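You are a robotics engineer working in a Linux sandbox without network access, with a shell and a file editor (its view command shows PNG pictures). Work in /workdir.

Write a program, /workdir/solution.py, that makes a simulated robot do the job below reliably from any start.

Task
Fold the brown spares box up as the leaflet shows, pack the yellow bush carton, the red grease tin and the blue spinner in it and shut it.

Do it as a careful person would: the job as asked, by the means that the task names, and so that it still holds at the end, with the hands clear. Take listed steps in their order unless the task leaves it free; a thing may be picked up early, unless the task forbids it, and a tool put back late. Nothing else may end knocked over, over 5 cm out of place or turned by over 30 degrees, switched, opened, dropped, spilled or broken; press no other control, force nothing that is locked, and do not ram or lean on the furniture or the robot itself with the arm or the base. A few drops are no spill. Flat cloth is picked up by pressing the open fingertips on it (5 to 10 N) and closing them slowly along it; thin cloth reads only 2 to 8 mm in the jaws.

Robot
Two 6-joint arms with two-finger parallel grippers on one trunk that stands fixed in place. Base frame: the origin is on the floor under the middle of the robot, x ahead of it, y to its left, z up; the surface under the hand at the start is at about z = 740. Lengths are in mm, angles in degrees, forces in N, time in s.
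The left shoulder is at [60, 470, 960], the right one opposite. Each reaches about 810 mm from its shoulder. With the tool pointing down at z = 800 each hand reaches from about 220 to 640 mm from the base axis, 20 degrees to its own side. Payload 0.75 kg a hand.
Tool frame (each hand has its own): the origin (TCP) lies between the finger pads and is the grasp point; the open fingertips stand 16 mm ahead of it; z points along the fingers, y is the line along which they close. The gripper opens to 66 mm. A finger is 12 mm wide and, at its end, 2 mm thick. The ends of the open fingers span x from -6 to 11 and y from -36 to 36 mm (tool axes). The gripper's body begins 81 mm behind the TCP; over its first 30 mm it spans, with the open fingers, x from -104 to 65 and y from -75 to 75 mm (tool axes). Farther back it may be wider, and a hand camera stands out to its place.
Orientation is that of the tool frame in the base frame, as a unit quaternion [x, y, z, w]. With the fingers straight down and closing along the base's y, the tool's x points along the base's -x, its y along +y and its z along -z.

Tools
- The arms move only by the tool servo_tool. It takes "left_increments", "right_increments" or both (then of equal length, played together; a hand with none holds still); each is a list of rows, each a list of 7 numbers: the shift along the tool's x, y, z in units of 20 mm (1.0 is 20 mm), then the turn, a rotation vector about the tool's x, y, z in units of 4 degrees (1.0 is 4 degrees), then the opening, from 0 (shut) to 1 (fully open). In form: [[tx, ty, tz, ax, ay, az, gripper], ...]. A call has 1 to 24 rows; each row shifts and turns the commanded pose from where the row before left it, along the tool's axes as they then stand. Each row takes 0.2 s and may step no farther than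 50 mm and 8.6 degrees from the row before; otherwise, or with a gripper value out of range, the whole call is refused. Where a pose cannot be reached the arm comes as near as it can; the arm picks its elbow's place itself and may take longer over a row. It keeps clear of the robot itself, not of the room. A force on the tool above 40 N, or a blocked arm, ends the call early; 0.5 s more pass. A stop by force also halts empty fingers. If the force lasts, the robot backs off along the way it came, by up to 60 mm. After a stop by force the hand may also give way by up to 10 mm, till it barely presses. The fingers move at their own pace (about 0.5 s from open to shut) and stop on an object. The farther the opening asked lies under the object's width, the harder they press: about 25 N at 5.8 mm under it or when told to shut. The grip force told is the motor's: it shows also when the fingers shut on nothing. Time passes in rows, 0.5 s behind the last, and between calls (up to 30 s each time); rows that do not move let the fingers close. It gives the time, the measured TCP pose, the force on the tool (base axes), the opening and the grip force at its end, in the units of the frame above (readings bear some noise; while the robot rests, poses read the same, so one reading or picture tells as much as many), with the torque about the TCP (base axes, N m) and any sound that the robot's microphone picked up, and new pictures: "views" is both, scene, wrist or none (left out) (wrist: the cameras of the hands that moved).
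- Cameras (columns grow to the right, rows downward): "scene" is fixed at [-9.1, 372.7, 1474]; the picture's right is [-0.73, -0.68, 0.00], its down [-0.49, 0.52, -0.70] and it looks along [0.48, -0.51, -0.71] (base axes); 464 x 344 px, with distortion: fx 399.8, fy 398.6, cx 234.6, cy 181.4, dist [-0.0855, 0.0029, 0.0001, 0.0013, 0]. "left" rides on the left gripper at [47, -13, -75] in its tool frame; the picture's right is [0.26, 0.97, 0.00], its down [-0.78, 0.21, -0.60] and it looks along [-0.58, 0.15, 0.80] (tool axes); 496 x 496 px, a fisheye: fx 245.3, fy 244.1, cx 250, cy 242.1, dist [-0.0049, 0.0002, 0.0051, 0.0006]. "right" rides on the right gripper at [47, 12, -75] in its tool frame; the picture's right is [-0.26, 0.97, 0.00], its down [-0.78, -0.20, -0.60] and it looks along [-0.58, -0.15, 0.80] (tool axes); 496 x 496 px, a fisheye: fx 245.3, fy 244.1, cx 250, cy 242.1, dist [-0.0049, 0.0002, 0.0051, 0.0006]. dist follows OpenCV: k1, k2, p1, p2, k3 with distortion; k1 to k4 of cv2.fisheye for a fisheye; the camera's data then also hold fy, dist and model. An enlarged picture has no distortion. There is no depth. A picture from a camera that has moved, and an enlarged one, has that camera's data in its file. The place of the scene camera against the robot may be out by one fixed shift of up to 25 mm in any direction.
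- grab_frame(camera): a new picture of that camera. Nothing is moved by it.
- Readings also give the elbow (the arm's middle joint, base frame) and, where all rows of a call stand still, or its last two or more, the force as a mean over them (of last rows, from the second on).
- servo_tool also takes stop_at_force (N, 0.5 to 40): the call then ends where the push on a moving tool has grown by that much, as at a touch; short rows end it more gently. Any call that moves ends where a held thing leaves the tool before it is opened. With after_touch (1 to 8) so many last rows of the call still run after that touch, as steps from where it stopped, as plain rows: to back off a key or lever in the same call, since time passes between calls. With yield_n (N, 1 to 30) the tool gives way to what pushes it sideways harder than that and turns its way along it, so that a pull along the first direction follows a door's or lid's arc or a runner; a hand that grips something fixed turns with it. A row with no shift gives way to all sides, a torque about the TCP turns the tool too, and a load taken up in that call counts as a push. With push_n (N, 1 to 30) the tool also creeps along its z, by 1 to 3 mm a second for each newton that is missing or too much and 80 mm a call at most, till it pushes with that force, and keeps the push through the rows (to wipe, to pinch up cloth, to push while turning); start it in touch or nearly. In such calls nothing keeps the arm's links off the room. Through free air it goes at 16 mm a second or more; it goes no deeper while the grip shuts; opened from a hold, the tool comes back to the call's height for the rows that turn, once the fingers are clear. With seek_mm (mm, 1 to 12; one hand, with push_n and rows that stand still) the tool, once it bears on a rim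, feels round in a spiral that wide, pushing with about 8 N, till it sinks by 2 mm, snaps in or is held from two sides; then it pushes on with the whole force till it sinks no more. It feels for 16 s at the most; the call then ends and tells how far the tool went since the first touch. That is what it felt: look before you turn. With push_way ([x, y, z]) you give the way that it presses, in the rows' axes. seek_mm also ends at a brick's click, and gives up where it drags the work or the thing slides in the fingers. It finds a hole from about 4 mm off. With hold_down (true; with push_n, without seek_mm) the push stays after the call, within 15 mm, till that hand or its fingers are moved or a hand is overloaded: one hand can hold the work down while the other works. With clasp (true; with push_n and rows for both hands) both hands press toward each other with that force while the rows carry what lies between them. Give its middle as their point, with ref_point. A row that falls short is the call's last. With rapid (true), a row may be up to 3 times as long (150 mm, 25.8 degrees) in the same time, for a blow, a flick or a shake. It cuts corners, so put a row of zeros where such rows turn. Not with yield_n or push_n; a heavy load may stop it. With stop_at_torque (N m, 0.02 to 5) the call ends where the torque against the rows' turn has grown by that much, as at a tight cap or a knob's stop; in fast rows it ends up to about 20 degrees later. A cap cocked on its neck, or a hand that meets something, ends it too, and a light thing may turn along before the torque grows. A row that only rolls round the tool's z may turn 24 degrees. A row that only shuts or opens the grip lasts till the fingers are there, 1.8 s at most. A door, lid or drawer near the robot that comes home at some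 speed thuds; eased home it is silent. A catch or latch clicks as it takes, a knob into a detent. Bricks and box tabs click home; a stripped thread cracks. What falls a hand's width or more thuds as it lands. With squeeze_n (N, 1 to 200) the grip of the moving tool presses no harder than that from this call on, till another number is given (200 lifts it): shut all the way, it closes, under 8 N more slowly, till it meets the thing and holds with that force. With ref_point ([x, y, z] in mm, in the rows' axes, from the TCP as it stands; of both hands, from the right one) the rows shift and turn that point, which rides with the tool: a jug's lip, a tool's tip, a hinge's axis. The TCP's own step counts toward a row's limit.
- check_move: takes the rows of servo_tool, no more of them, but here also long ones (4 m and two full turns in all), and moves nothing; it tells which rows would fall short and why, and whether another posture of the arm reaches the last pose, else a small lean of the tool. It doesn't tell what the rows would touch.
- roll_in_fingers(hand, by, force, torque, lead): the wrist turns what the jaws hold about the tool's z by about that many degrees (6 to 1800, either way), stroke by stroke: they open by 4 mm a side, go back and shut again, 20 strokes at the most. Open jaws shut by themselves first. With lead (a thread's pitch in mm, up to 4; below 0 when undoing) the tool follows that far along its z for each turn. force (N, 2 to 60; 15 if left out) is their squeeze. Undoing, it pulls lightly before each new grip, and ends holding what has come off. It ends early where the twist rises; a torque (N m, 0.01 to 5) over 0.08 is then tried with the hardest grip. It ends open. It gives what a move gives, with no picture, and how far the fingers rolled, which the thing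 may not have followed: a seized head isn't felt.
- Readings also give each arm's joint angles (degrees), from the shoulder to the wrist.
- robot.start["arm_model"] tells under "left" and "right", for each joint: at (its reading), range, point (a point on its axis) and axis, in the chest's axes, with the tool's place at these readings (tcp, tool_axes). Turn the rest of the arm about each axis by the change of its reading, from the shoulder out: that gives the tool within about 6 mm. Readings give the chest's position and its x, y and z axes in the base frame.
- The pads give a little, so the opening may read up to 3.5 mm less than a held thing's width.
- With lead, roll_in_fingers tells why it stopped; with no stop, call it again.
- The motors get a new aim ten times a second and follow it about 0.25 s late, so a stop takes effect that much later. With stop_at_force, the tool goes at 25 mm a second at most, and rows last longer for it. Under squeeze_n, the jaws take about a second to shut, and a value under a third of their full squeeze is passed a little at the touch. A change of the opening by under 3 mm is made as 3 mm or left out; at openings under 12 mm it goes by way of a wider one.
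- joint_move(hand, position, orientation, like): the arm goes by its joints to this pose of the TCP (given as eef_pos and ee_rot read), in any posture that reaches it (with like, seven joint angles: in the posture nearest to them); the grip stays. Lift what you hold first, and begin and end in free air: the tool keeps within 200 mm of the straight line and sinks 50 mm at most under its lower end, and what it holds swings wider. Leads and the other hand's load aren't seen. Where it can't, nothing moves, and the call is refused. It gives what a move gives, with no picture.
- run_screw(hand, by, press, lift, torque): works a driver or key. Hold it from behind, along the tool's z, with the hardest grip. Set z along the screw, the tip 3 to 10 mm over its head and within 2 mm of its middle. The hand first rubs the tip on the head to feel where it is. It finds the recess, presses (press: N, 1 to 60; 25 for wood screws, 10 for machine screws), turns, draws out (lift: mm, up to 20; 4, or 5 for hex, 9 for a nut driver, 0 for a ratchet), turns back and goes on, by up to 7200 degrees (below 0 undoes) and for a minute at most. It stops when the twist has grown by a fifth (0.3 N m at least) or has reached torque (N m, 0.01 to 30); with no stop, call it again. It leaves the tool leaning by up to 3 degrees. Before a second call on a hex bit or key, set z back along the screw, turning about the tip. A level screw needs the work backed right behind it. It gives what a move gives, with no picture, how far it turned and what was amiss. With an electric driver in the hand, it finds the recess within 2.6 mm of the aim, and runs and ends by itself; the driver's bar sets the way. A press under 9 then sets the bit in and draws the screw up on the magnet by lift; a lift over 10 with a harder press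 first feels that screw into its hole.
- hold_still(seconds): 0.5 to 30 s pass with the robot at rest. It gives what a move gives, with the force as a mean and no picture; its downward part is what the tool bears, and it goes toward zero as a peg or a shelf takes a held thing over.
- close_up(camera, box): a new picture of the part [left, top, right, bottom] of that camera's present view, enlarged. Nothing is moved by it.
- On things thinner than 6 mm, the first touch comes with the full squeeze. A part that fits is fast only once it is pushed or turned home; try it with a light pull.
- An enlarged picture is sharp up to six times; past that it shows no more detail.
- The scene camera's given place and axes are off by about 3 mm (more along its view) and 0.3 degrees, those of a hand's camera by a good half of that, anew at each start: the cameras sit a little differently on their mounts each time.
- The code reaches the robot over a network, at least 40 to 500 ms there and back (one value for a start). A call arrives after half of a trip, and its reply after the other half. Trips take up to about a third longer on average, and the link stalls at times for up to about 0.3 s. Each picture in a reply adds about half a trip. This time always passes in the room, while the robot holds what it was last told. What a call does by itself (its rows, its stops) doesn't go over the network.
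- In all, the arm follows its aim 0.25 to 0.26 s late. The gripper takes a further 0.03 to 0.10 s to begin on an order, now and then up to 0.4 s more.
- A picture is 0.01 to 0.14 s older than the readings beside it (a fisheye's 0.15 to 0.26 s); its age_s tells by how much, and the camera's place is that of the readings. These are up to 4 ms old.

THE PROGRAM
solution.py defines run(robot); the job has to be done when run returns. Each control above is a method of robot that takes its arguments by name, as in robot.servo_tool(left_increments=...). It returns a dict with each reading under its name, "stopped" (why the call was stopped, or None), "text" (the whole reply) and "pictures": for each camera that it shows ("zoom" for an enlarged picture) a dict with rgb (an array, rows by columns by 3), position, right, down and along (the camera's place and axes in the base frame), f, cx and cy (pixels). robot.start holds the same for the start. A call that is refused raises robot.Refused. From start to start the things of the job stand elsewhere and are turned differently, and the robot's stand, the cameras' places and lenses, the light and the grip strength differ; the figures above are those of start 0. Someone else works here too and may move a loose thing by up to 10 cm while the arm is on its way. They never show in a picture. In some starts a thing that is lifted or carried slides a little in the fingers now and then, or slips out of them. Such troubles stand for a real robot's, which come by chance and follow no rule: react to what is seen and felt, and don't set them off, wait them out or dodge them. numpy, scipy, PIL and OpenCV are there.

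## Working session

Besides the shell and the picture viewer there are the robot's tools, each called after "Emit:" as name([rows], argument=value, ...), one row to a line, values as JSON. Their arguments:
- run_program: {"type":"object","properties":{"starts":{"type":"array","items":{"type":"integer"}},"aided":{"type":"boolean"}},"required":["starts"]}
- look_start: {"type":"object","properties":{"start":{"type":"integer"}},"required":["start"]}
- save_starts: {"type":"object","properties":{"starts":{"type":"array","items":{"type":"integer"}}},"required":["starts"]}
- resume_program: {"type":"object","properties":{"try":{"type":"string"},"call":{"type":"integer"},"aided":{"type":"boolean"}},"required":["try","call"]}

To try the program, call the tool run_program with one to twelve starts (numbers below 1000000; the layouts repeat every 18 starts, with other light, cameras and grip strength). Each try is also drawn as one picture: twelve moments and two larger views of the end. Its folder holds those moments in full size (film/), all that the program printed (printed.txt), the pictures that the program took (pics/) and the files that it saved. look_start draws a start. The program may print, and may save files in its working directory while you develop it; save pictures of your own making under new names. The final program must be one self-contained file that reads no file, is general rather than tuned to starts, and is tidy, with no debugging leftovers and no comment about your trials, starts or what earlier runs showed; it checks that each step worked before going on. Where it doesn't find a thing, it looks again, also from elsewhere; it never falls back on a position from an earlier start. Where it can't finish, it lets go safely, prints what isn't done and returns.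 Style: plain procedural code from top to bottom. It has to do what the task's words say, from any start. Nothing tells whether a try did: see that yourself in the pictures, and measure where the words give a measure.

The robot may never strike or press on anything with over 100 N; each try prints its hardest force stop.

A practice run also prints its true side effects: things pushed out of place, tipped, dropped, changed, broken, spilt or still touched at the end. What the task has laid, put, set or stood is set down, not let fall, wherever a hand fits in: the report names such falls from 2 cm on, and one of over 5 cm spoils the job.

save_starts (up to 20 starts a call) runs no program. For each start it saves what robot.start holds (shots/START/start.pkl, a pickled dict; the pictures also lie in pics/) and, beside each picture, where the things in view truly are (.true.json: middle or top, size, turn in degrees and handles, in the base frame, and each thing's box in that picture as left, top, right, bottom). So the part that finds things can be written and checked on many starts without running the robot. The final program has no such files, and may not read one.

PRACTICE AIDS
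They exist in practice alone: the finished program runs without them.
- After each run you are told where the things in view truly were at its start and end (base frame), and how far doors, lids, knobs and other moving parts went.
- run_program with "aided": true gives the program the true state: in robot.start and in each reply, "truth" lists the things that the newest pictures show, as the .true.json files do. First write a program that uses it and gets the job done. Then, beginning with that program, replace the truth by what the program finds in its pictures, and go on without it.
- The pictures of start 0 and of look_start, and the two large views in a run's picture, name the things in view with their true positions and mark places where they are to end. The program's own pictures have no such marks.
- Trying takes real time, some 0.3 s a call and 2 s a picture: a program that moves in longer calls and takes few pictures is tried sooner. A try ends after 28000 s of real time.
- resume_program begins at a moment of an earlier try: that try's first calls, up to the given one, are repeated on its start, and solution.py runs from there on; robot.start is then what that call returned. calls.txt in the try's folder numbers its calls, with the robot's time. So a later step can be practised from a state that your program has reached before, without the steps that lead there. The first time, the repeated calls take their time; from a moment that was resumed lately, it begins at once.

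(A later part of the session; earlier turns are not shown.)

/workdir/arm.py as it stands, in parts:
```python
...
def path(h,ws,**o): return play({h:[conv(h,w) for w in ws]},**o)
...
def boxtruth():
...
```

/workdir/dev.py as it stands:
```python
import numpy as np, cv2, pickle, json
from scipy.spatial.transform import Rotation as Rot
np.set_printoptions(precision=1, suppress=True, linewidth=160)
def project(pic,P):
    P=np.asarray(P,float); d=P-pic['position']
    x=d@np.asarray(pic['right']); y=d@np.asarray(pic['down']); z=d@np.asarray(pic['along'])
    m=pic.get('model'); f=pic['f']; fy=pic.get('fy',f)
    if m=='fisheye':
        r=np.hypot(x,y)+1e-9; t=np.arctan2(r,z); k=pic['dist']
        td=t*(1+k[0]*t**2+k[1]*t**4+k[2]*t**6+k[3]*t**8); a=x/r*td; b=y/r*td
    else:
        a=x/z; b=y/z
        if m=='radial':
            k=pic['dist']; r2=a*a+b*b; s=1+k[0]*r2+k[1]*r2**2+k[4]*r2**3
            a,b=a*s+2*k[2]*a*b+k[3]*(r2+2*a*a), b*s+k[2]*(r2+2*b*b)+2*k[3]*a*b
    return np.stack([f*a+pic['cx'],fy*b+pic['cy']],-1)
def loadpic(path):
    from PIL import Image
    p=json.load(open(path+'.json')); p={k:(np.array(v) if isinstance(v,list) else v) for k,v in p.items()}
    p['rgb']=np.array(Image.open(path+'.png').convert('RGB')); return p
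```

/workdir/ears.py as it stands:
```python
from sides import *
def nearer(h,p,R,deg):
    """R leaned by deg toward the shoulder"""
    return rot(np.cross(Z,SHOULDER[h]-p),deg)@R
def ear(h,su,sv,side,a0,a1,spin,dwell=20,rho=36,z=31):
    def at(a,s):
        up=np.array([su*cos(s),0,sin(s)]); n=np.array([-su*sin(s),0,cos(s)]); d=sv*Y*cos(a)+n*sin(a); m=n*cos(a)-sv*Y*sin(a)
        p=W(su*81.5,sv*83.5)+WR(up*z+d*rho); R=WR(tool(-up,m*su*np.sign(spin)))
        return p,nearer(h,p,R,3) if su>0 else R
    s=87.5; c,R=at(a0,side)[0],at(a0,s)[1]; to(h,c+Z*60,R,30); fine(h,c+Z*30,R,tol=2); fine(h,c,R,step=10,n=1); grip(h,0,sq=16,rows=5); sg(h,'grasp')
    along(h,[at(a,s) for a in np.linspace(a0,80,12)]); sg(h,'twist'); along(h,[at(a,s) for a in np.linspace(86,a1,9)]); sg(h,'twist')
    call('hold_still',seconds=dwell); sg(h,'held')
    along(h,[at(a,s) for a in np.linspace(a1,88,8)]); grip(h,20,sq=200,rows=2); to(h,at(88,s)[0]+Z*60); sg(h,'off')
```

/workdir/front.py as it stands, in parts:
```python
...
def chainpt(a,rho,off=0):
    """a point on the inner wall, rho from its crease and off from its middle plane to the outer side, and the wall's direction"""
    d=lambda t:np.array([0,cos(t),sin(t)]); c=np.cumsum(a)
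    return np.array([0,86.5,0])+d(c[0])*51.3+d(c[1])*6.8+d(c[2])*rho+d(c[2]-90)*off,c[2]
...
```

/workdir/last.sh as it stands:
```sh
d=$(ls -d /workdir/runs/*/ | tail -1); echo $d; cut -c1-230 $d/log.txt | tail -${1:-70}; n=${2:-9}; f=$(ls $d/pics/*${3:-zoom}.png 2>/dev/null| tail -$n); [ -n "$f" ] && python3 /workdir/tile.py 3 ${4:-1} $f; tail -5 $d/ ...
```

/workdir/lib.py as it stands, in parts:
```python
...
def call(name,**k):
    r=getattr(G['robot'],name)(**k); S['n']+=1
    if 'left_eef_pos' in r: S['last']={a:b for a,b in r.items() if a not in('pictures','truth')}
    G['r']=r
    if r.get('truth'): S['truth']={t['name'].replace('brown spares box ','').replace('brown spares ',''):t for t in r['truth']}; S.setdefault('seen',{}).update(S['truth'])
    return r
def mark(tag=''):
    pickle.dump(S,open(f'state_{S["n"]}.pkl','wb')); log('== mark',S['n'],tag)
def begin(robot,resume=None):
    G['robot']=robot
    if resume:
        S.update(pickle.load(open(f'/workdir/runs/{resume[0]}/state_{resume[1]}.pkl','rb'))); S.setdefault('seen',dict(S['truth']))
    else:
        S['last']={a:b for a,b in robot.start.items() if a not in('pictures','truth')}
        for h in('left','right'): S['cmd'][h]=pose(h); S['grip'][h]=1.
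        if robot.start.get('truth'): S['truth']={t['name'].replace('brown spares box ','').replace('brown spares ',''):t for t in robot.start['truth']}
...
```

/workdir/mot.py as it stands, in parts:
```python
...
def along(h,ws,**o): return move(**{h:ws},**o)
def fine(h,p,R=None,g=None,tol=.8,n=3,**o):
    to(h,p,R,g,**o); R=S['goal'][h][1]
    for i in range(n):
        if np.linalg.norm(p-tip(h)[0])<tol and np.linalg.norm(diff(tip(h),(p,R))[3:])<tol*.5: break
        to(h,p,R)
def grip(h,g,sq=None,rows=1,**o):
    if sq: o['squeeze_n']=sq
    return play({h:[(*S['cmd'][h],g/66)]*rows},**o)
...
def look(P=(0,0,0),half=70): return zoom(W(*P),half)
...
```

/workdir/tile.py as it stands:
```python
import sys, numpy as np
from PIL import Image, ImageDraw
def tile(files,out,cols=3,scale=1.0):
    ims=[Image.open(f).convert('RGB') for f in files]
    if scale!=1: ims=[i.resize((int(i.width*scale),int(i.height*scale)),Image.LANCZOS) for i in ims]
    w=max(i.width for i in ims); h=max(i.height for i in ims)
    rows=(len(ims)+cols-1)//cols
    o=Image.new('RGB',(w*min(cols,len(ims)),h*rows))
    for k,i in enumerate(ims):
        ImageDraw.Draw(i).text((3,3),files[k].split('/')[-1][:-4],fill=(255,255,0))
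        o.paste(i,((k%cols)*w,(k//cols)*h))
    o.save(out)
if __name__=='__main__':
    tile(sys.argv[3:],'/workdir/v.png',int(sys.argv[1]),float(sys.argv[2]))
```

Emit:
resume_program(try="064_start11", call=266, aided=true)

```text
start 11: the program ran to its end; ended at 670 s after 14 calls; force stops 0; side effects: spares box inner is still touched; picture: runs/065_start11/film.png
truly, at the start (base frame, mm): brown spares box middle [402.0, -103.0, 749.0], turned -180.0 degrees; yellow bush carton middle [435.0, 186.0, 758.0], turned -17.0 degrees; brown spares box inside top [402.0, -105.0, 751.0], turned -180.0 degrees; red grease tin middle [329.0, 254.0, 755.0], turned -84.0 degrees; blue spinner middle [360.0, 171.0, 758.0], turned -111.0 degrees; brown spares box right side middle [295.0, -103.0, 749.0], turned to -0.0 degrees (shut 90.0, open 0.0); black work board middle [402.0, -150.0, 744.0], turned -90.0 degrees; brown spares box right front ear middle [295.0, 9.0, 749.0], turned to -0.0 degrees (shut 90.0, open 0.0); brown spares box front wall middle [402.0, 9.0, 749.0], turned to -0.0 degrees (shut 90.0, open 0.0); brown spares box right back ear middle [295.0, -215.0, 749.0], turned to 0.0 degrees (shut 90.0, open 0.0); brown spares box back wall middle [402.0, -216.0, 749.0], turned to -0.0 degrees (shut 90.0, open 0.0); brown spares box wall top middle [402.0, 38.0, 749.0], turned to 0.0 degrees (shut 90.0, open 0.0); brown spares box left side middle [509.0, -103.0, 749.0], turned to -0.0 degrees (shut 90.0, open 0.0); brown spares box inner wall middle [402.0, 66.0, 749.0], turned to 0.0 degrees (shut 90.0, open 0.0); brown spares box left front ear middle [509.0, 9.0, 749.0], turned to -0.0 degrees (shut 90.0, open 0.0);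 purple plug middle [493.0, 341.0, 746.0], turned 90.0 degrees
truly, at the end (base frame, mm): brown spares box middle [390.0, 46.0, 749.0], turned 175.0 degrees; yellow bush carton middle [296.0, 446.0, 750.0], turned -90.0 degrees; brown spares box inside top [390.0, 45.0, 751.0], turned 175.0 degrees; brown spares box inner wall middle [396.0, 110.0, 791.0], turned to 49.1 degrees (shut 90.0, open 0.0); brown spares box right side middle [309.0, 53.0, 775.0], turned to 89.3 degrees (shut 90.0, open 0.0); brown spares box right front ear middle [345.0, 134.0, 775.0], turned to 89.1 degrees (shut 90.0, open 0.0); brown spares box front wall middle [398.0, 136.0, 775.0], turned to 83.0 degrees (shut 90.0, open 0.0); brown spares box wall top middle [398.0, 135.0, 801.0], turned to 74.5 degrees (shut 90.0, open 0.0); brown spares box left front ear middle [450.0, 125.0, 775.0], turned to 89.1 degrees (shut 90.0, open 0.0); brown spares box left side middle [472.0, 39.0, 775.0], turned to 89.3 degrees (shut 90.0, open 0.0); brown spares box back wall middle [380.0, -66.0, 749.0], turned to -0.0 degrees (shut 90.0, open 0.0); brown spares box right back ear middle [293.0, -57.0, 775.0], turned to -12.0 degrees (shut 90.0, open 0.0); brown spares box left back ear middle [462.0, -72.0, 775.0], turned to -0.7 degrees (shut 90.0, open 0.0); black work board middle [402.0, -151.0, 744.0], turned -90.0 degrees; brown spares box lid middle [371.0, -172.0, 749.0], turned to 0.0 degrees (shut 90.0, open 0.0); brown spares box right lid wing middle [274.0, -167.0, 749.0], turned to 0.0 degrees (shut 90.0, open 0.0)
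truly, parts that move: brown spares box right side turns from 90 (shut) to 0 (open) degrees: -0 at the start, -0 to 90 on the way, 89.3 at the end; brown spares box right front ear turns from 90 (shut) to 0 (open) degrees: -0 at the start, -0 to 120.5 on the way, 89.1 at the end; brown spares box front wall turns from 90 (shut) to 0 (open) degrees: -0 at the start, -0 to 92.6 on the way, 83 at the end; brown spares box right back ear turns from 90 (shut) to 0 (open) degrees: 0 at the start, -12 to 0 on the way, -12 at the end; brown spares box back wall turns from 90 (shut) to 0 (open) degrees: -0 at the start, -2.3 to -0 on the way, -0 at the end; brown spares box wall top turns from 90 (shut) to 0 (open) degrees: 0 at the start, 0 to 97.7 on the way, 74.5 at the end; brown spares box left side turns from 90 (shut) to 0 (open) degrees: -0 at the start, -0 to 90 on the way, 89.3 at the end; brown spares box inner wall turns from 90 (shut) to 0 (open) degrees: 0 at the start, 0 to 63.1 on the way, 49.1 at the end
```

```bash
cd /workdir && ./last.sh 60
```

```text
/workdir/runs/065_start11/
267  l [-30.5  81.3  57.7] err [-0.5  2.3  1.7] [0.6 0.1 0. ] F [ 0.  5. 27.] g 0.0 20.0 | box[-0. -1.  0.] y-4 t0 fw=83 in=28 eFF=88 sF=83 eNB=-12 eNF=88 sN=84 top=62
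== mark 267 
272 above r [28.7 44.9 76.2] err [-1.3  2.9  1.2] [ 0.   0.1 -0.2] F [-8. -8.  4.] g 0.0 20.0 | box[ 0. -0.  0.] y-4 t0 fw=82 in=19 eFF=88 sF=85 eNB=-12 eNF=88 sN=85 top=73
273 down r [30.1 48.3 43.1] err [0.1 1.6 3.5] [ 0.1  0.4 -0.3] F [-10. -14.  12.] g 0.0 20.5 | box[ 0. -0.  1.] y-4 t1 fw=81 in=34 eFF=89 sF=90 eNB=-12 eNF=89 sN=90 top=82
274 down r [30.8 56.8 28. ] err [0.8 1.  1. ] [-0.3  0.1 -0.3] F [ -7. -11.   6.] g 0.0 20.3 | box[-0.  1.  6.] y-4 t4 bk=-2 fw=86 in=63 eFF=89 sF=90 eNB=-12 eNF=89 sN=90 top=76
275 down r [29.3 66.3 21.5] err [-0.7  2.2  0.4] [-0.2  0.1 -0. ] F [ -9. -10.   5.] g 0.0 20.5 | box[-0.  3. 12.] y-3 t8 bk=-2 fw=89 in=56 eFF=90 sF=90 eNB=-12 eNF=90 sN=90 top=98
276 down r [26.3 76.2 20.4] err [-3.7  5.   2. ] [-0.2 -0.   0.3] F [ -8. -10.   5.] g 0.0 20.1 | box[-4. 46.  0.] y-7 t0 fw=86 in=51 eFF=89 sF=89 eNB=-12 eNF=89 sN=89 top=82
277 down r [24.7 81.5 19. ] err [-5.3  5.3  1.7] [0.  0.2 0.3] F [-8. -9.  6.] g 0.0 20.2 | box[-4. 46.  0.] y-7 t0 fw=86 in=52 eFF=89 sF=89 eNB=-12 eNF=89 sN=89 top=82
277  l [-51.8  89.8  25.4] err [-22.   10.6 -30.6] [ 4.4  3.2 -0.7] F [-0. -2.  4.] g 0.0 20.2 | box[-4. 46.  0.] y-7 t0 fw=86 in=52 eFF=89 sF=89 eNB=-12 eNF=89 sN=89 top=82
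   !! hands 12 low 34 platform-x 351
278 push6 r [15.7 88.9 21.5] err [-9.1  7.4  2.6] [0.4 0.1 0.9] F [-8. -8.  4.] g 0.0 20.2 | box[-4. 46.  0.] y-7 t0 fw=86 in=52 eFF=89 sF=89 eNB=-12 eNF=89 sN=89 top=82
   !! hands 4 low 36 platform-x 345
279 push12 r [ -3.  103.1  25.5] err [-18.6  14.2   3.9] [ 0.4 -0.2  1.6] F [ -8. -10.   4.] g 0.0 20.0 | box[-4. 58.  0.] y-5 t0 fw=83 in=49 eFF=89 sF=89 eNB=-12 eNF=89 sN=89 top=74
== mark 280 
```

```bash
cd /workdir && cat >> front.py <<'E'
def roll(h,a0):
    R=WR(DOWN)
    def at(a,rho,back=None,off=2.5,f=2.5):
        p,phi=chainpt(a,rho,off); p=p+Y*(1 if phi<200 else 0); g=min(56,back-p[1]) if back else 56
        return W(*(p+Y*g/2)),R,g,WR(rot(X,phi)@Z*f*np.array([0,phi<200,1]))
    c=at(a0,26,off=14)[0]; to(h,c+Z*50+WR(Y*10),R,56); fine(h,c,R,tol=1.5); sg(h,'behind')
    along(h,[at(np.array(a0)+(np.array([87,72,18])-a0)*t,26) for t in np.linspace(0,1,6)]); sg(h,'up')
    along(h,[at((88,t,i),27,93,f=5) for t,i in((80,22),(88,28))]); sg(h,'over')
    for A in(((38,28),(48,30)),((56,32),(65,34)),((73,36),(80,37))):
        along(h,[at((90,90,i),r,88.5,f=4) for i,r in A],squeeze_n=25); sg(h,'down')
    look((0,60,30),40)
    to(h,W(0,83.1,13),R,0,-6*Z,rest=4); sg(h,'pinch')
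    grip(h,30,sq=200,rows=3); sg(h,'open'); to(h,W(0,83,110),F=0*Z); sg(h,'off')
E
cat > solution.py <<'E'
import sys; sys.path.insert(0,'/workdir')
from front import *
@guarded
def run(robot):
    begin(robot,('065_start11',267)); h='left'
    to(h,W(-30,86,53),F=WR(-Z*32-Y*5),rest=3); sg(h); call('hold_still',seconds=12); sg(h,'held')
    to(h,F=0*Z); along(h,[(W(-30,95,66),),(W(-30,135,100),)]); sg(h,'off'); boxtruth(); mark()
    roll('left',(now('fw'),now('top'),now('in'))); look((0,60,30),40); mark()
E
```

```text
(no output)
```

Emit:
resume_program(try="065_start11", call=267, aided=true)

```text
start 11: the program ran to its end; ended at 695 s after 18 calls; force stops 0; side effects: none; picture: runs/066_start11/film.png
truly, at the start (base frame, mm): brown spares box middle [402.0, -103.0, 749.0], turned -180.0 degrees; yellow bush carton middle [435.0, 186.0, 758.0], turned -17.0 degrees; brown spares box inside top [402.0, -105.0, 751.0], turned -180.0 degrees; red grease tin middle [329.0, 254.0, 755.0], turned -84.0 degrees; blue spinner middle [360.0, 171.0, 758.0], turned -111.0 degrees; brown spares box right side middle [295.0, -103.0, 749.0], turned to -0.0 degrees (shut 90.0, open 0.0); black work board middle [402.0, -150.0, 744.0], turned -90.0 degrees; brown spares box right front ear middle [295.0, 9.0, 749.0], turned to -0.0 degrees (shut 90.0, open 0.0); brown spares box front wall middle [402.0, 9.0, 749.0], turned to -0.0 degrees (shut 90.0, open 0.0); brown spares box right back ear middle [295.0, -215.0, 749.0], turned to 0.0 degrees (shut 90.0, open 0.0); brown spares box back wall middle [402.0, -216.0, 749.0], turned to -0.0 degrees (shut 90.0, open 0.0); brown spares box wall top middle [402.0, 38.0, 749.0], turned to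 0.0 degrees (shut 90.0, open 0.0); brown spares box left side middle [509.0, -103.0, 749.0], turned to -0.0 degrees (shut 90.0, open 0.0); brown spares box inner wall middle [402.0, 66.0, 749.0], turned to 0.0 degrees (shut 90.0, open 0.0); brown spares box left front ear middle [509.0, 9.0, 749.0], turned to -0.0 degrees (shut 90.0, open 0.0); purple plug middle [493.0, 341.0, 746.0], turned 90.0 degrees
truly, at the end (base frame, mm): brown spares box middle [391.0, -6.0, 749.0], turned 176.0 degrees; yellow bush carton middle [296.0, 446.0, 750.0], turned -90.0 degrees; brown spares box inside top [391.0, -7.0, 751.0], turned 176.0 degrees; red grease tin middle [299.0, 371.0, 750.0], turned -81.0 degrees; blue spinner middle [298.0, 288.0, 750.0], turned -110.0 degrees; brown spares box back wall middle [382.0, -118.0, 749.0], turned to -0.0 degrees (shut 90.0, open 0.0); brown spares box inner wall middle [398.0, 89.0, 811.0], turned to 36.7 degrees (shut 90.0, open 0.0); brown spares box left side middle [476.0, -12.0, 775.0], turned to 82.2 degrees (shut 90.0, open 0.0); brown spares box right side middle [308.0, 1.0, 775.0], turned to 87.2 degrees (shut 90.0, open 0.0); black work board middle [402.0, -151.0, 744.0], turned -90.0 degrees; brown spares box wall top middle [399.0, 110.0, 794.0], turned to 55.3 degrees (shut 90.0, open 0.0); brown spares box left back ear middle [468.0, -123.0, 775.0], turned to -0.7 degrees (shut 90.0, open 0.0); brown spares box right back ear middle [294.0, -110.0, 775.0], turned to -12.0 degrees (shut 90.0, open 0.0); brown spares box left front ear middle [453.0, 76.0, 779.0], turned to 85.1 degrees (shut 90.0, open 0.0); brown spares box front wall middle [398.0, 96.0, 770.0], turned to 52.9 degrees (shut 90.0, open 0.0);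 brown spares box right front ear middle [344.0, 84.0, 776.0], turned to 85.4 degrees (shut 90.0, open 0.0)
truly, parts that move: brown spares box right side turns from 90 (shut) to 0 (open) degrees: -0 at the start, -0 to 90 on the way, 87.2 at the end; brown spares box right front ear turns from 90 (shut) to 0 (open) degrees: -0 at the start, -0 to 89.8 on the way, 85.4 at the end; brown spares box front wall turns from 90 (shut) to 0 (open) degrees: -0 at the start, -0 to 89.8 on the way, 52.9 at the end; brown spares box right back ear turns from 90 (shut) to 0 (open) degrees: 0 at the start, -12 to 0 on the way, -12 at the end; brown spares box back wall turns from 90 (shut) to 0 (open) degrees: -0 at the start, -0 to -0 on the way, -0 at the end; brown spares box wall top turns from 90 (shut) to 0 (open) degrees: 0 at the start, 0 to 96.9 on the way, 55.3 at the end; brown spares box left side turns from 90 (shut) to 0 (open) degrees: -0 at the start, -0 to 90.1 on the way, 82.2 at the end; brown spares box inner wall turns from 90 (shut) to 0 (open) degrees: 0 at the start, 0 to 70.3 on the way, 36.7 at the end
```

```bash
cd /workdir && ./last.sh 60
```

```text
/workdir/runs/066_start11/
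268  l [-30.4  81.5  57.2] err [-0.4 -4.5  4.2] [-0.1  0.1 -0.1] F [ 7. -7. 30.] g 0.0 20.4 | box[ 0. -0.  0.] y-4 t0 fw=83 in=24 eFF=88 sF=84 eNB=-12 eNF=88 sN=84 top=66
269 held l [-30.7  83.2  55.2] err [-0.7 -2.8  2.2] [ 0.2  0.1 -0.3] F [ 6. -4. 29.] g 0.0 20.1 | box[ 0. -0.  0.] y-4 t0 fw=80 in=17 eFF=88 sF=87 eNB=-12 eNF=88 sN=87 top=80
271 off l [-31.6 135.1 100. ] err [-1.6  0.1 -0. ] [0.3 0.2 0.1] F [  7. -10.  -5.] g 0.0 20.5 | box[ 0. -0.  0.] y-4 t0 fw=53 in=17 eFF=85 sF=82 eNB=-12 eNF=85 sN=87 top=46
== mark 271 
275 behind l [ -0.8 146.7  76.2] err [-0.8 -0.6 -0.8] [-0.1  0.3  0.3] F [-0.  1. -3.] g 56.0 0.0 | box[ 0. -0.  0.] y-4 t0 fw=53 in=17 eFF=85 sF=82 eNB=-12 eNF=85 sN=87 top=46
276 up l [-0.8 84.3 58.6] err [-0.8 -1.7  1.1] [-0.  -0.1 -0.2] F [-8. 11.  4.] g 56.0 0.1 | box[ 0. -0.  0.] y-4 t0 fw=86 in=25 eFF=100 sF=83 eNB=-12 eNF=89 sN=86 top=64
277 over l [-1.3 76.8 40.4] err [-1.3  2.4 -2.7] [0.3 0.3 0.6] F [-2.  3.  7.] g 37.1 0.8 | box[ 0. -0.  0.] y-4 t0 fw=86 in=35 eFF=89 sF=89 eNB=-12 eNF=89 sN=89 top=87
278 down l [-1.1 74.7 29. ] err [-1.1  1.6 -1.7] [ 0.3  0.3 -0.1] F [-2.  3.  6.] g 31.4 0.1 | box[ 0. -0.  0.] y-4 t0 fw=90 in=42 eFF=91 sF=90 eNB=-12 eNF=90 sN=90 top=96
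   >> 279 stopped in row 3 (left hand): the held thing left the tool; the commanded pose is now the measured one
279 down l [ 0.6 76.6 21.8] err [0.6 0.8 0.3] [ 0.1 -0.  -0.1] F [ 4. -6.  1.] g 24.3 2.3 | box[ 0. -0.  0.] y-4 t0 fw=89 in=57 eFF=90 sF=90 eNB=-12 eNF=90 sN=90 top=97
280 down l [ 0.9 78.  21.3] err [ 0.9 -1.7  6. ] [-0.3 -0.1 -0. ] F [ 7. -7.  7.] g 20.1 9.8 | box[ 0. -0.  0.] y-4 t0 fw=89 in=64 eFF=90 sF=90 eNB=-12 eNF=90 sN=90 top=96
282 pinch l [ 1.1 78.7 21.5] err [ 1.1 -4.4  8.5] [-1.  -0.7 -0.2] F [ 6. -8. 10.] g 18.7 22.3 | box[ 0. -0.  0.] y-4 t0 fw=89 in=70 eFF=90 sF=90 eNB=-12 eNF=90 sN=90 top=91
283 open l [ 0.4 80.6 17.2] err [ 0.4 -2.5  4.2] [-0.4 -0.6 -0.3] F [-1.  0.  6.] g 29.9 0.9 | box[ 0. -0.  0.] y-4 t0 fw=89 in=65 eFF=90 sF=90 eNB=-12 eNF=90 sN=90 top=95
284 off l [  4.8  82.2 122.5] err [ 4.8 -0.8 12.5] [-1.3 -0.8  0.3] F [ 2. -3. -6.] g 29.6 0.1 | box[1. 7. 0.] y-4 t0 fw=53 in=37 eFF=85 sF=82 eNB=-12 eNF=85 sN=87 top=55
== mark 285 
```

```bash
cd /workdir && ls && wc -l *.py && cat lib.py arm.py
```

```text
__pycache__
arm.py
cal.py
dev.py
ears.py
fitb.py
fitk.py
fitk2.py
fold.py
fr.py
fr2.py
fr3.py
fr4.py
fr5.py
front.py
kin.py
last.sh
lib.py
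m0.png
m1.png
model.py
mont.py
mot.py
pics
rect.png
rect.py
reg.py
runs
shots
sides.py
solution.py
stage.py
start0
t1.py
tile.py
top.py
tr.py
v.png
   91 arm.py
   53 cal.py
   20 dev.py
   13 ears.py
   24 fitb.py
   33 fitk.py
   21 fitk2.py
   32 fold.py
   19 fr.py
   18 fr2.py
   15 fr3.py
   11 fr4.py
   24 fr5.py
   54 front.py
   29 kin.py
   88 lib.py
   57 model.py
   11 mont.py
   87 mot.py
   15 rect.py
   20 reg.py
   49 sides.py
    8 solution.py
   46 stage.py
   10 t1.py
   14 tile.py
   15 top.py
   11 tr.py
  888 total
import numpy as np, cv2, pickle, json, os
from scipy.spatial.transform import Rotation as Rot
from dev import project
np.set_printoptions(precision=1, suppress=True, linewidth=200)
S={'cmd':{}, 'grip':{}, 'last':None, 'n':0}
G={}
def log(*a):
    with open('log.txt','a') as f: print(*a,file=f)
def unit(v): v=np.asarray(v,float); return v/np.linalg.norm(v)
def rot(axis,deg): return Rot.from_rotvec(unit(axis)*np.radians(deg)).as_matrix()
X,Y,Z=np.eye(3)
DOWN=np.diag([-1.,1,-1])
def tool(z,y):
    z=unit(z); y=unit(y-z*np.dot(y,z)); return np.column_stack([np.cross(y,z),y,z])
def pose(h,r=None):
    r=r or S['last']; return np.array(r[h+'_eef_pos'],float),Rot.from_quat(r[h+'_ee_rot']).as_matrix()
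def force(h): return np.array(S['last'].get(h+'_mean force',S['last'][h+'_ft_force']))
def call(name,**k):
    r=getattr(G['robot'],name)(**k); S['n']+=1
    if 'left_eef_pos' in r: S['last']={a:b for a,b in r.items() if a not in('pictures','truth')}
    G['r']=r
    if r.get('truth'): S['truth']={t['name'].replace('brown spares box ','').replace('brown spares ',''):t for t in r['truth']}; S.setdefault('seen',{}).update(S['truth'])
    return r
def mark(tag=''):
    pickle.dump(S,open(f'state_{S["n"]}.pkl','wb')); log('== mark',S['n'],tag)
def begin(robot,resume=None):
    G['robot']=robot
    if resume:
        S.update(pickle.load(open(f'/workdir/runs/{resume[0]}/state_{resume[1]}.pkl','rb'))); S.setdefault('seen',dict(S['truth']))
    else:
        S['last']={a:b for a,b in robot.start.items() if a not in('pictures','truth')}
        for h in('left','right'): S['cmd'][h]=pose(h); S['grip'][h]=1.
        if robot.start.get('truth'): S['truth']={t['name'].replace('brown spares box ','').replace('brown spares ',''):t for t in robot.start['truth']}
def interp(a,b,t):
    return a[0]+(b[0]-a[0])*t, a[1]@Rot.from_rotvec(Rot.from_matrix(a[1].T@b[1]).as_rotvec()*t).as_matrix()
def play(paths,step=40,turn=8,**opt):
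    """paths: {hand:[(p,R,grip),...]} of equal length, in commanded coordinates"""
    hands=list(paths); cur={h:(*S['cmd'][h],S['grip'][h]) for h in hands}; rows={h:[] for h in hands}; ps={h:[] for h in hands}
    for k in range(len(paths[hands[0]])):
        n=1
        for h in hands:
            a,b=cur[h],paths[h][k]
            n=max(n,int(np.ceil(np.linalg.norm(b[0]-a[0])/step-1e-6)),int(np.ceil(np.degrees(Rot.from_matrix(a[1].T@b[1]).magnitude())/turn-1e-6)))
        for h in hands:
            a,b=cur[h],paths[h][k]; prev=a; g=a[2] if len(b)<3 or b[2] is None else b[2]
            for i in range(1,n+1):
                p,R=interp(a,b,i/n)
                rows[h].append([float(x) for x in np.r_[prev[1].T@(p-prev[0])/20,np.degrees(Rot.from_matrix(prev[1].T@R).as_rotvec())/4,a[2]+(g-a[2])*i/n]])
                prev=(p,R); ps[h].append((p,R))
            cur[h]=(b[0],b[1],g)
    N=len(rows[hands[0]]); views=opt.pop('views',None)
    for i in range(0,N,24):
        o=dict(opt)
        if views and i+24>=N: o['views']=views
        r=call('servo_tool',**{h+'_increments':rows[h][i:i+24] for h in hands},**o)
        for h in hands:
            j=min(i+24,N)-1; S['cmd'][h]=ps[h][j]; S['grip'][h]=rows[h][j][6]
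        with open('trace.pkl','ab') as f: pickle.dump((S['n'],{h:ps[h][i:i+24] for h in hands},dict(S['cmd']),S['last']),f)
        t=r['text'].split('\n'); ex=[l for l in t if not l.startswith(('left_','right_','time','chest','left joints','right joints','stops so far'))]
        if ex: log('   >>',S['n'],' | '.join(ex)[:400])
        if G.get('strict',1) and (r['stopped'] and 'left the tool' not in r['text'] and 'stop_at_force' not in o or 'out of reach' in r['text']): raise RuntimeError('fault')
        if r['stopped']:
            for h in hands: S['cmd'][h]=pose(h)
            return r
    return r
def go(h,p,R=None,g=None,**opt):
    return play({h:[(np.array(p,float),S['cmd'][h][1] if R is None else R,g)]},**opt)
def show(h,tag=''):
    p,R=pose(h); c=S['cmd'][h]
    log(S['n'],tag,h,'p',p,'cmd-p',c[0]-p,'drot',np.degrees(Rot.from_matrix(c[1]@R.T).as_rotvec()),'F',force(h),'gap',S['last'][h+'_finger_gap'],S['last'][h+'_gripper_force'])
def grab(c):
    r=call('grab_frame',camera=c); return r['pictures'][c]
def zoom(P,half=60,cam='scene'):
    if 'scene' not in S: S['scene']={k:v for k,v in grab('scene').items() if k!='rgb'}
    p=project(S['scene'],P); p=np.clip(p,[half,half*.75],[464-half,344-half*.75])
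    return call('close_up',camera='scene',box=[int(p[0]-half),int(p[1]-half*.75),int(p[0]+half),int(p[1]+half*.75)])['pictures']['zoom']
def angles():
    T=S.get('truth',{}); b=T.get('box')
    return (f"box {b['centre']} yaw {b['yaw']} tilt {b['tilt']} " if b else '')+' '.join(f"{k.replace('right','N').replace('left','F').replace(' ','_')}={t['now']:.0f}" for k,t in T.items() if 'now' in t)

def wz(h,box=(130,110,370,290)): return call('close_up',camera=h,box=list(box))['pictures']['zoom']

def guarded(f):
    def run(robot):
        try: f(robot)
        except Exception as e:
            import traceback; t=traceback.extract_tb(e.__traceback__); log('EXC',repr(e),[f'{x.name}:{x.lineno}' for x in t][1:])
    return run
from lib import *
import cal, model
SHOULDER={'left':np.array([60,470,960.]),'right':np.array([60,-470,960.])}
TIP=np.array([3.5,0,16.])
def chain(h,p,R):
    """joint points and axes for a TCP pose, wrist pitched down"""
    s=SHOULDER[h]; z=R[:,2]; w=p-200*z; d=w-s; rad=unit([d[0],d[1],0]); side=np.cross(Z,rad)
    L=min(np.linalg.norm(d),605.); a=np.arccos((306**2+L*L-300**2)/(2*306*L)); e=s+306*(rot(side,-np.degrees(a))@unit(d))
    f=unit(w-e); b=unit(np.cross(f,z))
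    return np.array([s,s,e,w,w,w]),np.array([Z,side,side,f,b,z])
def basis(h,p,R):
    pts,axs=chain(h,p,R)
    return np.vstack([np.cross(axs,p-pts).T*np.pi/180,axs.T])
def true_of(h,p,R):
    c=S.get('cal',{}).get(h)
    if c is None: return p,R
    x=basis(h,p,R)@c[:6]; return p+x[:3]+c[12:15]+R@S.get('mountk',0*c[6:9]).__mul__(c[6:9]),Rot.from_rotvec(np.radians(x[3:])).as_matrix()@R
def read_of(h,p,R):
    a,B=p,R
    for i in range(4):
        q,Q=true_of(h,a,B); a=a+p-q; B=R@Q.T@B
    return a,B
def tip(h):
    p,R=true_of(h,*pose(h)); return p+R@TIP,R
def cmdtip(h):
    p,R=true_of(h,*S['cmd'][h]); return p+R@TIP,R
def conv(h,w):
    p,R=read_of(h,np.asarray(w[0],float)-w[1]@TIP,w[1]); return (p,R,w[2] if len(w)>2 else None)
def path(h,ws,**o): return play({h:[conv(h,w) for w in ws]},**o)
def both(wl,wr,**o): return play({'left':[conv('left',w) for w in wl],'right':[conv('right',w) for w in wr]},**o)
def mv(h,p,R=None,g=None,**o): return path(h,[(p,cmdtip(h)[1] if R is None else R,g)],**o)
def rel(h,d,g=None,**o): c=cmdtip(h); return mv(h,c[0]+d,c[1],g,**o)
def settle(h,p,R=None,g=None,tol=1.,n=5,**o):
    R=cmdtip(h)[1] if R is None else R
    mv(h,p,R,g,**o)
    for i in range(n):
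        e=p-tip(h)[0]
        if np.linalg.norm(e)<tol: break
        rel(h,e*.9)
def joints(h,p,R):
    pts,axs=chain(h,p,R); s,e,w=pts[0],pts[2],pts[3]; side,f,b,z=axs[2:]
    sg=lambda a,c,n: np.degrees(np.arctan2(np.cross(a,c)@n,a@c))
    return np.array([np.linalg.norm(w-s),sg(side,b,f),sg(f,z,b),sg(b,R[:,1],z)])
def calibrate():
    Rb,tb=cal.boxpose(S['truth']); S['box']=(Rb,tb); S['cal']={}; got={}
    go('left',[230,330,1000],DOWN)
    for h,sg in(('right',1),('left',-1)):
        A=[];b=[]; d=None
        for off,tilt,ax,spin in [((-30,-20,170),0,X,0),((0,0,120),30,X,90),((0,0,110),50,X,0),((-40,0,130),30,-Y,45),((-30,-50,110),25,Y,45)]:
            R=rot(ax*([sg,1,1]),tilt)@rot(Z,spin*sg)@DOWN
            if h=='left': R=rot(X,-15)@R
            p=tb+np.array(off)*[1,sg,1]+([0,70,0] if h=='left' else 0)
            play({h:[(p,R,1),(p,R,1),(p,R,1)]}); pic=grab(h); p,R=pose(h)
            M=np.hstack([basis(h,p,R),np.block([[R,0*R],[0*R,R*.15]]),np.eye(6)[:,:3]*.5]); x0=np.zeros(6) if d is None else M@d
            rg=np.random.default_rng(0); x,a,n,m=max((cal.fit(pic,p,Rb,tb,x0=x0+rg.normal(size=6)*[3,3,3,2.5,2.5,3]*(k>0)) for k in range(6)),key=lambda r:r[1]); W=np.array([1,1,1,3,3,3])
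            if a<.85*n: log('bad fit',a,n); continue
            A.append(M*W[:,None]); b.append(x*W)
            AA=np.vstack(A); bb=np.concatenate(b); d=np.linalg.solve(AA.T@AA+np.eye(15)*.05,AA.T@bb); e=AA@d-bb
        d[12:]*=.5
        got[h]=d; log(h,d,'rms',np.sqrt((e**2).mean()))
        go(h,[330,-250,980] if sg>0 else [200,300,1000],DOWN)
    S['cal']=got
def W(u,v,z=0): return S['box'][1]+S['box'][0]@np.array([u,v,z],float)
def B(p): return S['box'][0].T@(p-S['box'][1])
def WR(R): return S['box'][0]@R
def st(h,tag=''):
    p,R=tip(h); c=cmdtip(h)[0]
    log(S['n'],tag,h[0],'tip',B(p),'cmd-',S['box'][0].T@(c-p),'F',force(h).round(),'gap',S['last'][h+'_finger_gap'],S['last'][h+'_gripper_force'],'|',brief())
SHORT={'right side':'sN','left side':'sF','right front ear':'eNF','left front ear':'eFF','right back ear':'eNB','left back ear':'eFB','front wall':'fw','wall top':'top','inner wall':'in','back wall':'bk','lid':'lid','right lid wing':'wN','left lid wing':'wF','lid flap':'tk'}
def brief():
    T=S.get('truth',{}); b=T.get('box'); s=''
    if b: s=f"box{B(np.array(b['centre'])+[0,0,.5]).round()} y{(b['yaw']%360)-180:.0f} t{b['tilt']} "
    return s+' '.join(f"{SHORT.get(k,k)}={t['now']:.0f}" for k,t in sorted(T.items()) if 'now' in t and abs(t['now'])>=1)

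def arc(h,piv,ax,degs,g=None,**o):
    c=cmdtip(h); off=c[0]-tip(h)[0]; t=tip(h)[0]
    return path(h,[(piv+rot(ax,a)@(t-piv)+off,rot(ax,a)@c[1],g) for a in degs],**o)
def wait(h,s,tag=''):
    call('hold_still',seconds=s); st(h,f'wait{s}'+tag)
def now(n): return S['seen'][{v:k for k,v in SHORT.items()}[n]]['now']
def boxtruth():
    T=S['truth']; b=T['box']; yaw=None
    try:
        A=[];Bv=[]
        for k,uv in(('right side',(-81.5,0)),('left side',(81.5,0)),('front wall',(0,86.5)),('back wall',(0,-86.5))):
            if k in T: A.append(complex(*uv)); Bv.append(complex(*T[k]['pivot'][:2]))
        A.append(0); Bv.append(complex(*b['centre'][:2])); A=np.array(A); Bv=np.array(Bv)
        ys=[np.angle(complex(*T[k]['axis'][:2])/z) for k,z in(('right side',1j),('left side',-1j),('front wall',1),('back wall',-1)) if k in T]
        z=np.exp(1j*np.mean(ys+[np.radians(b['yaw']%360-180)])); t=(Bv-z*A).mean()
        S['box']=(rot(Z,np.degrees(np.angle(z))),np.array([t.real,t.imag,749.5]))
    except Exception as e: log('boxtruth',e)
```

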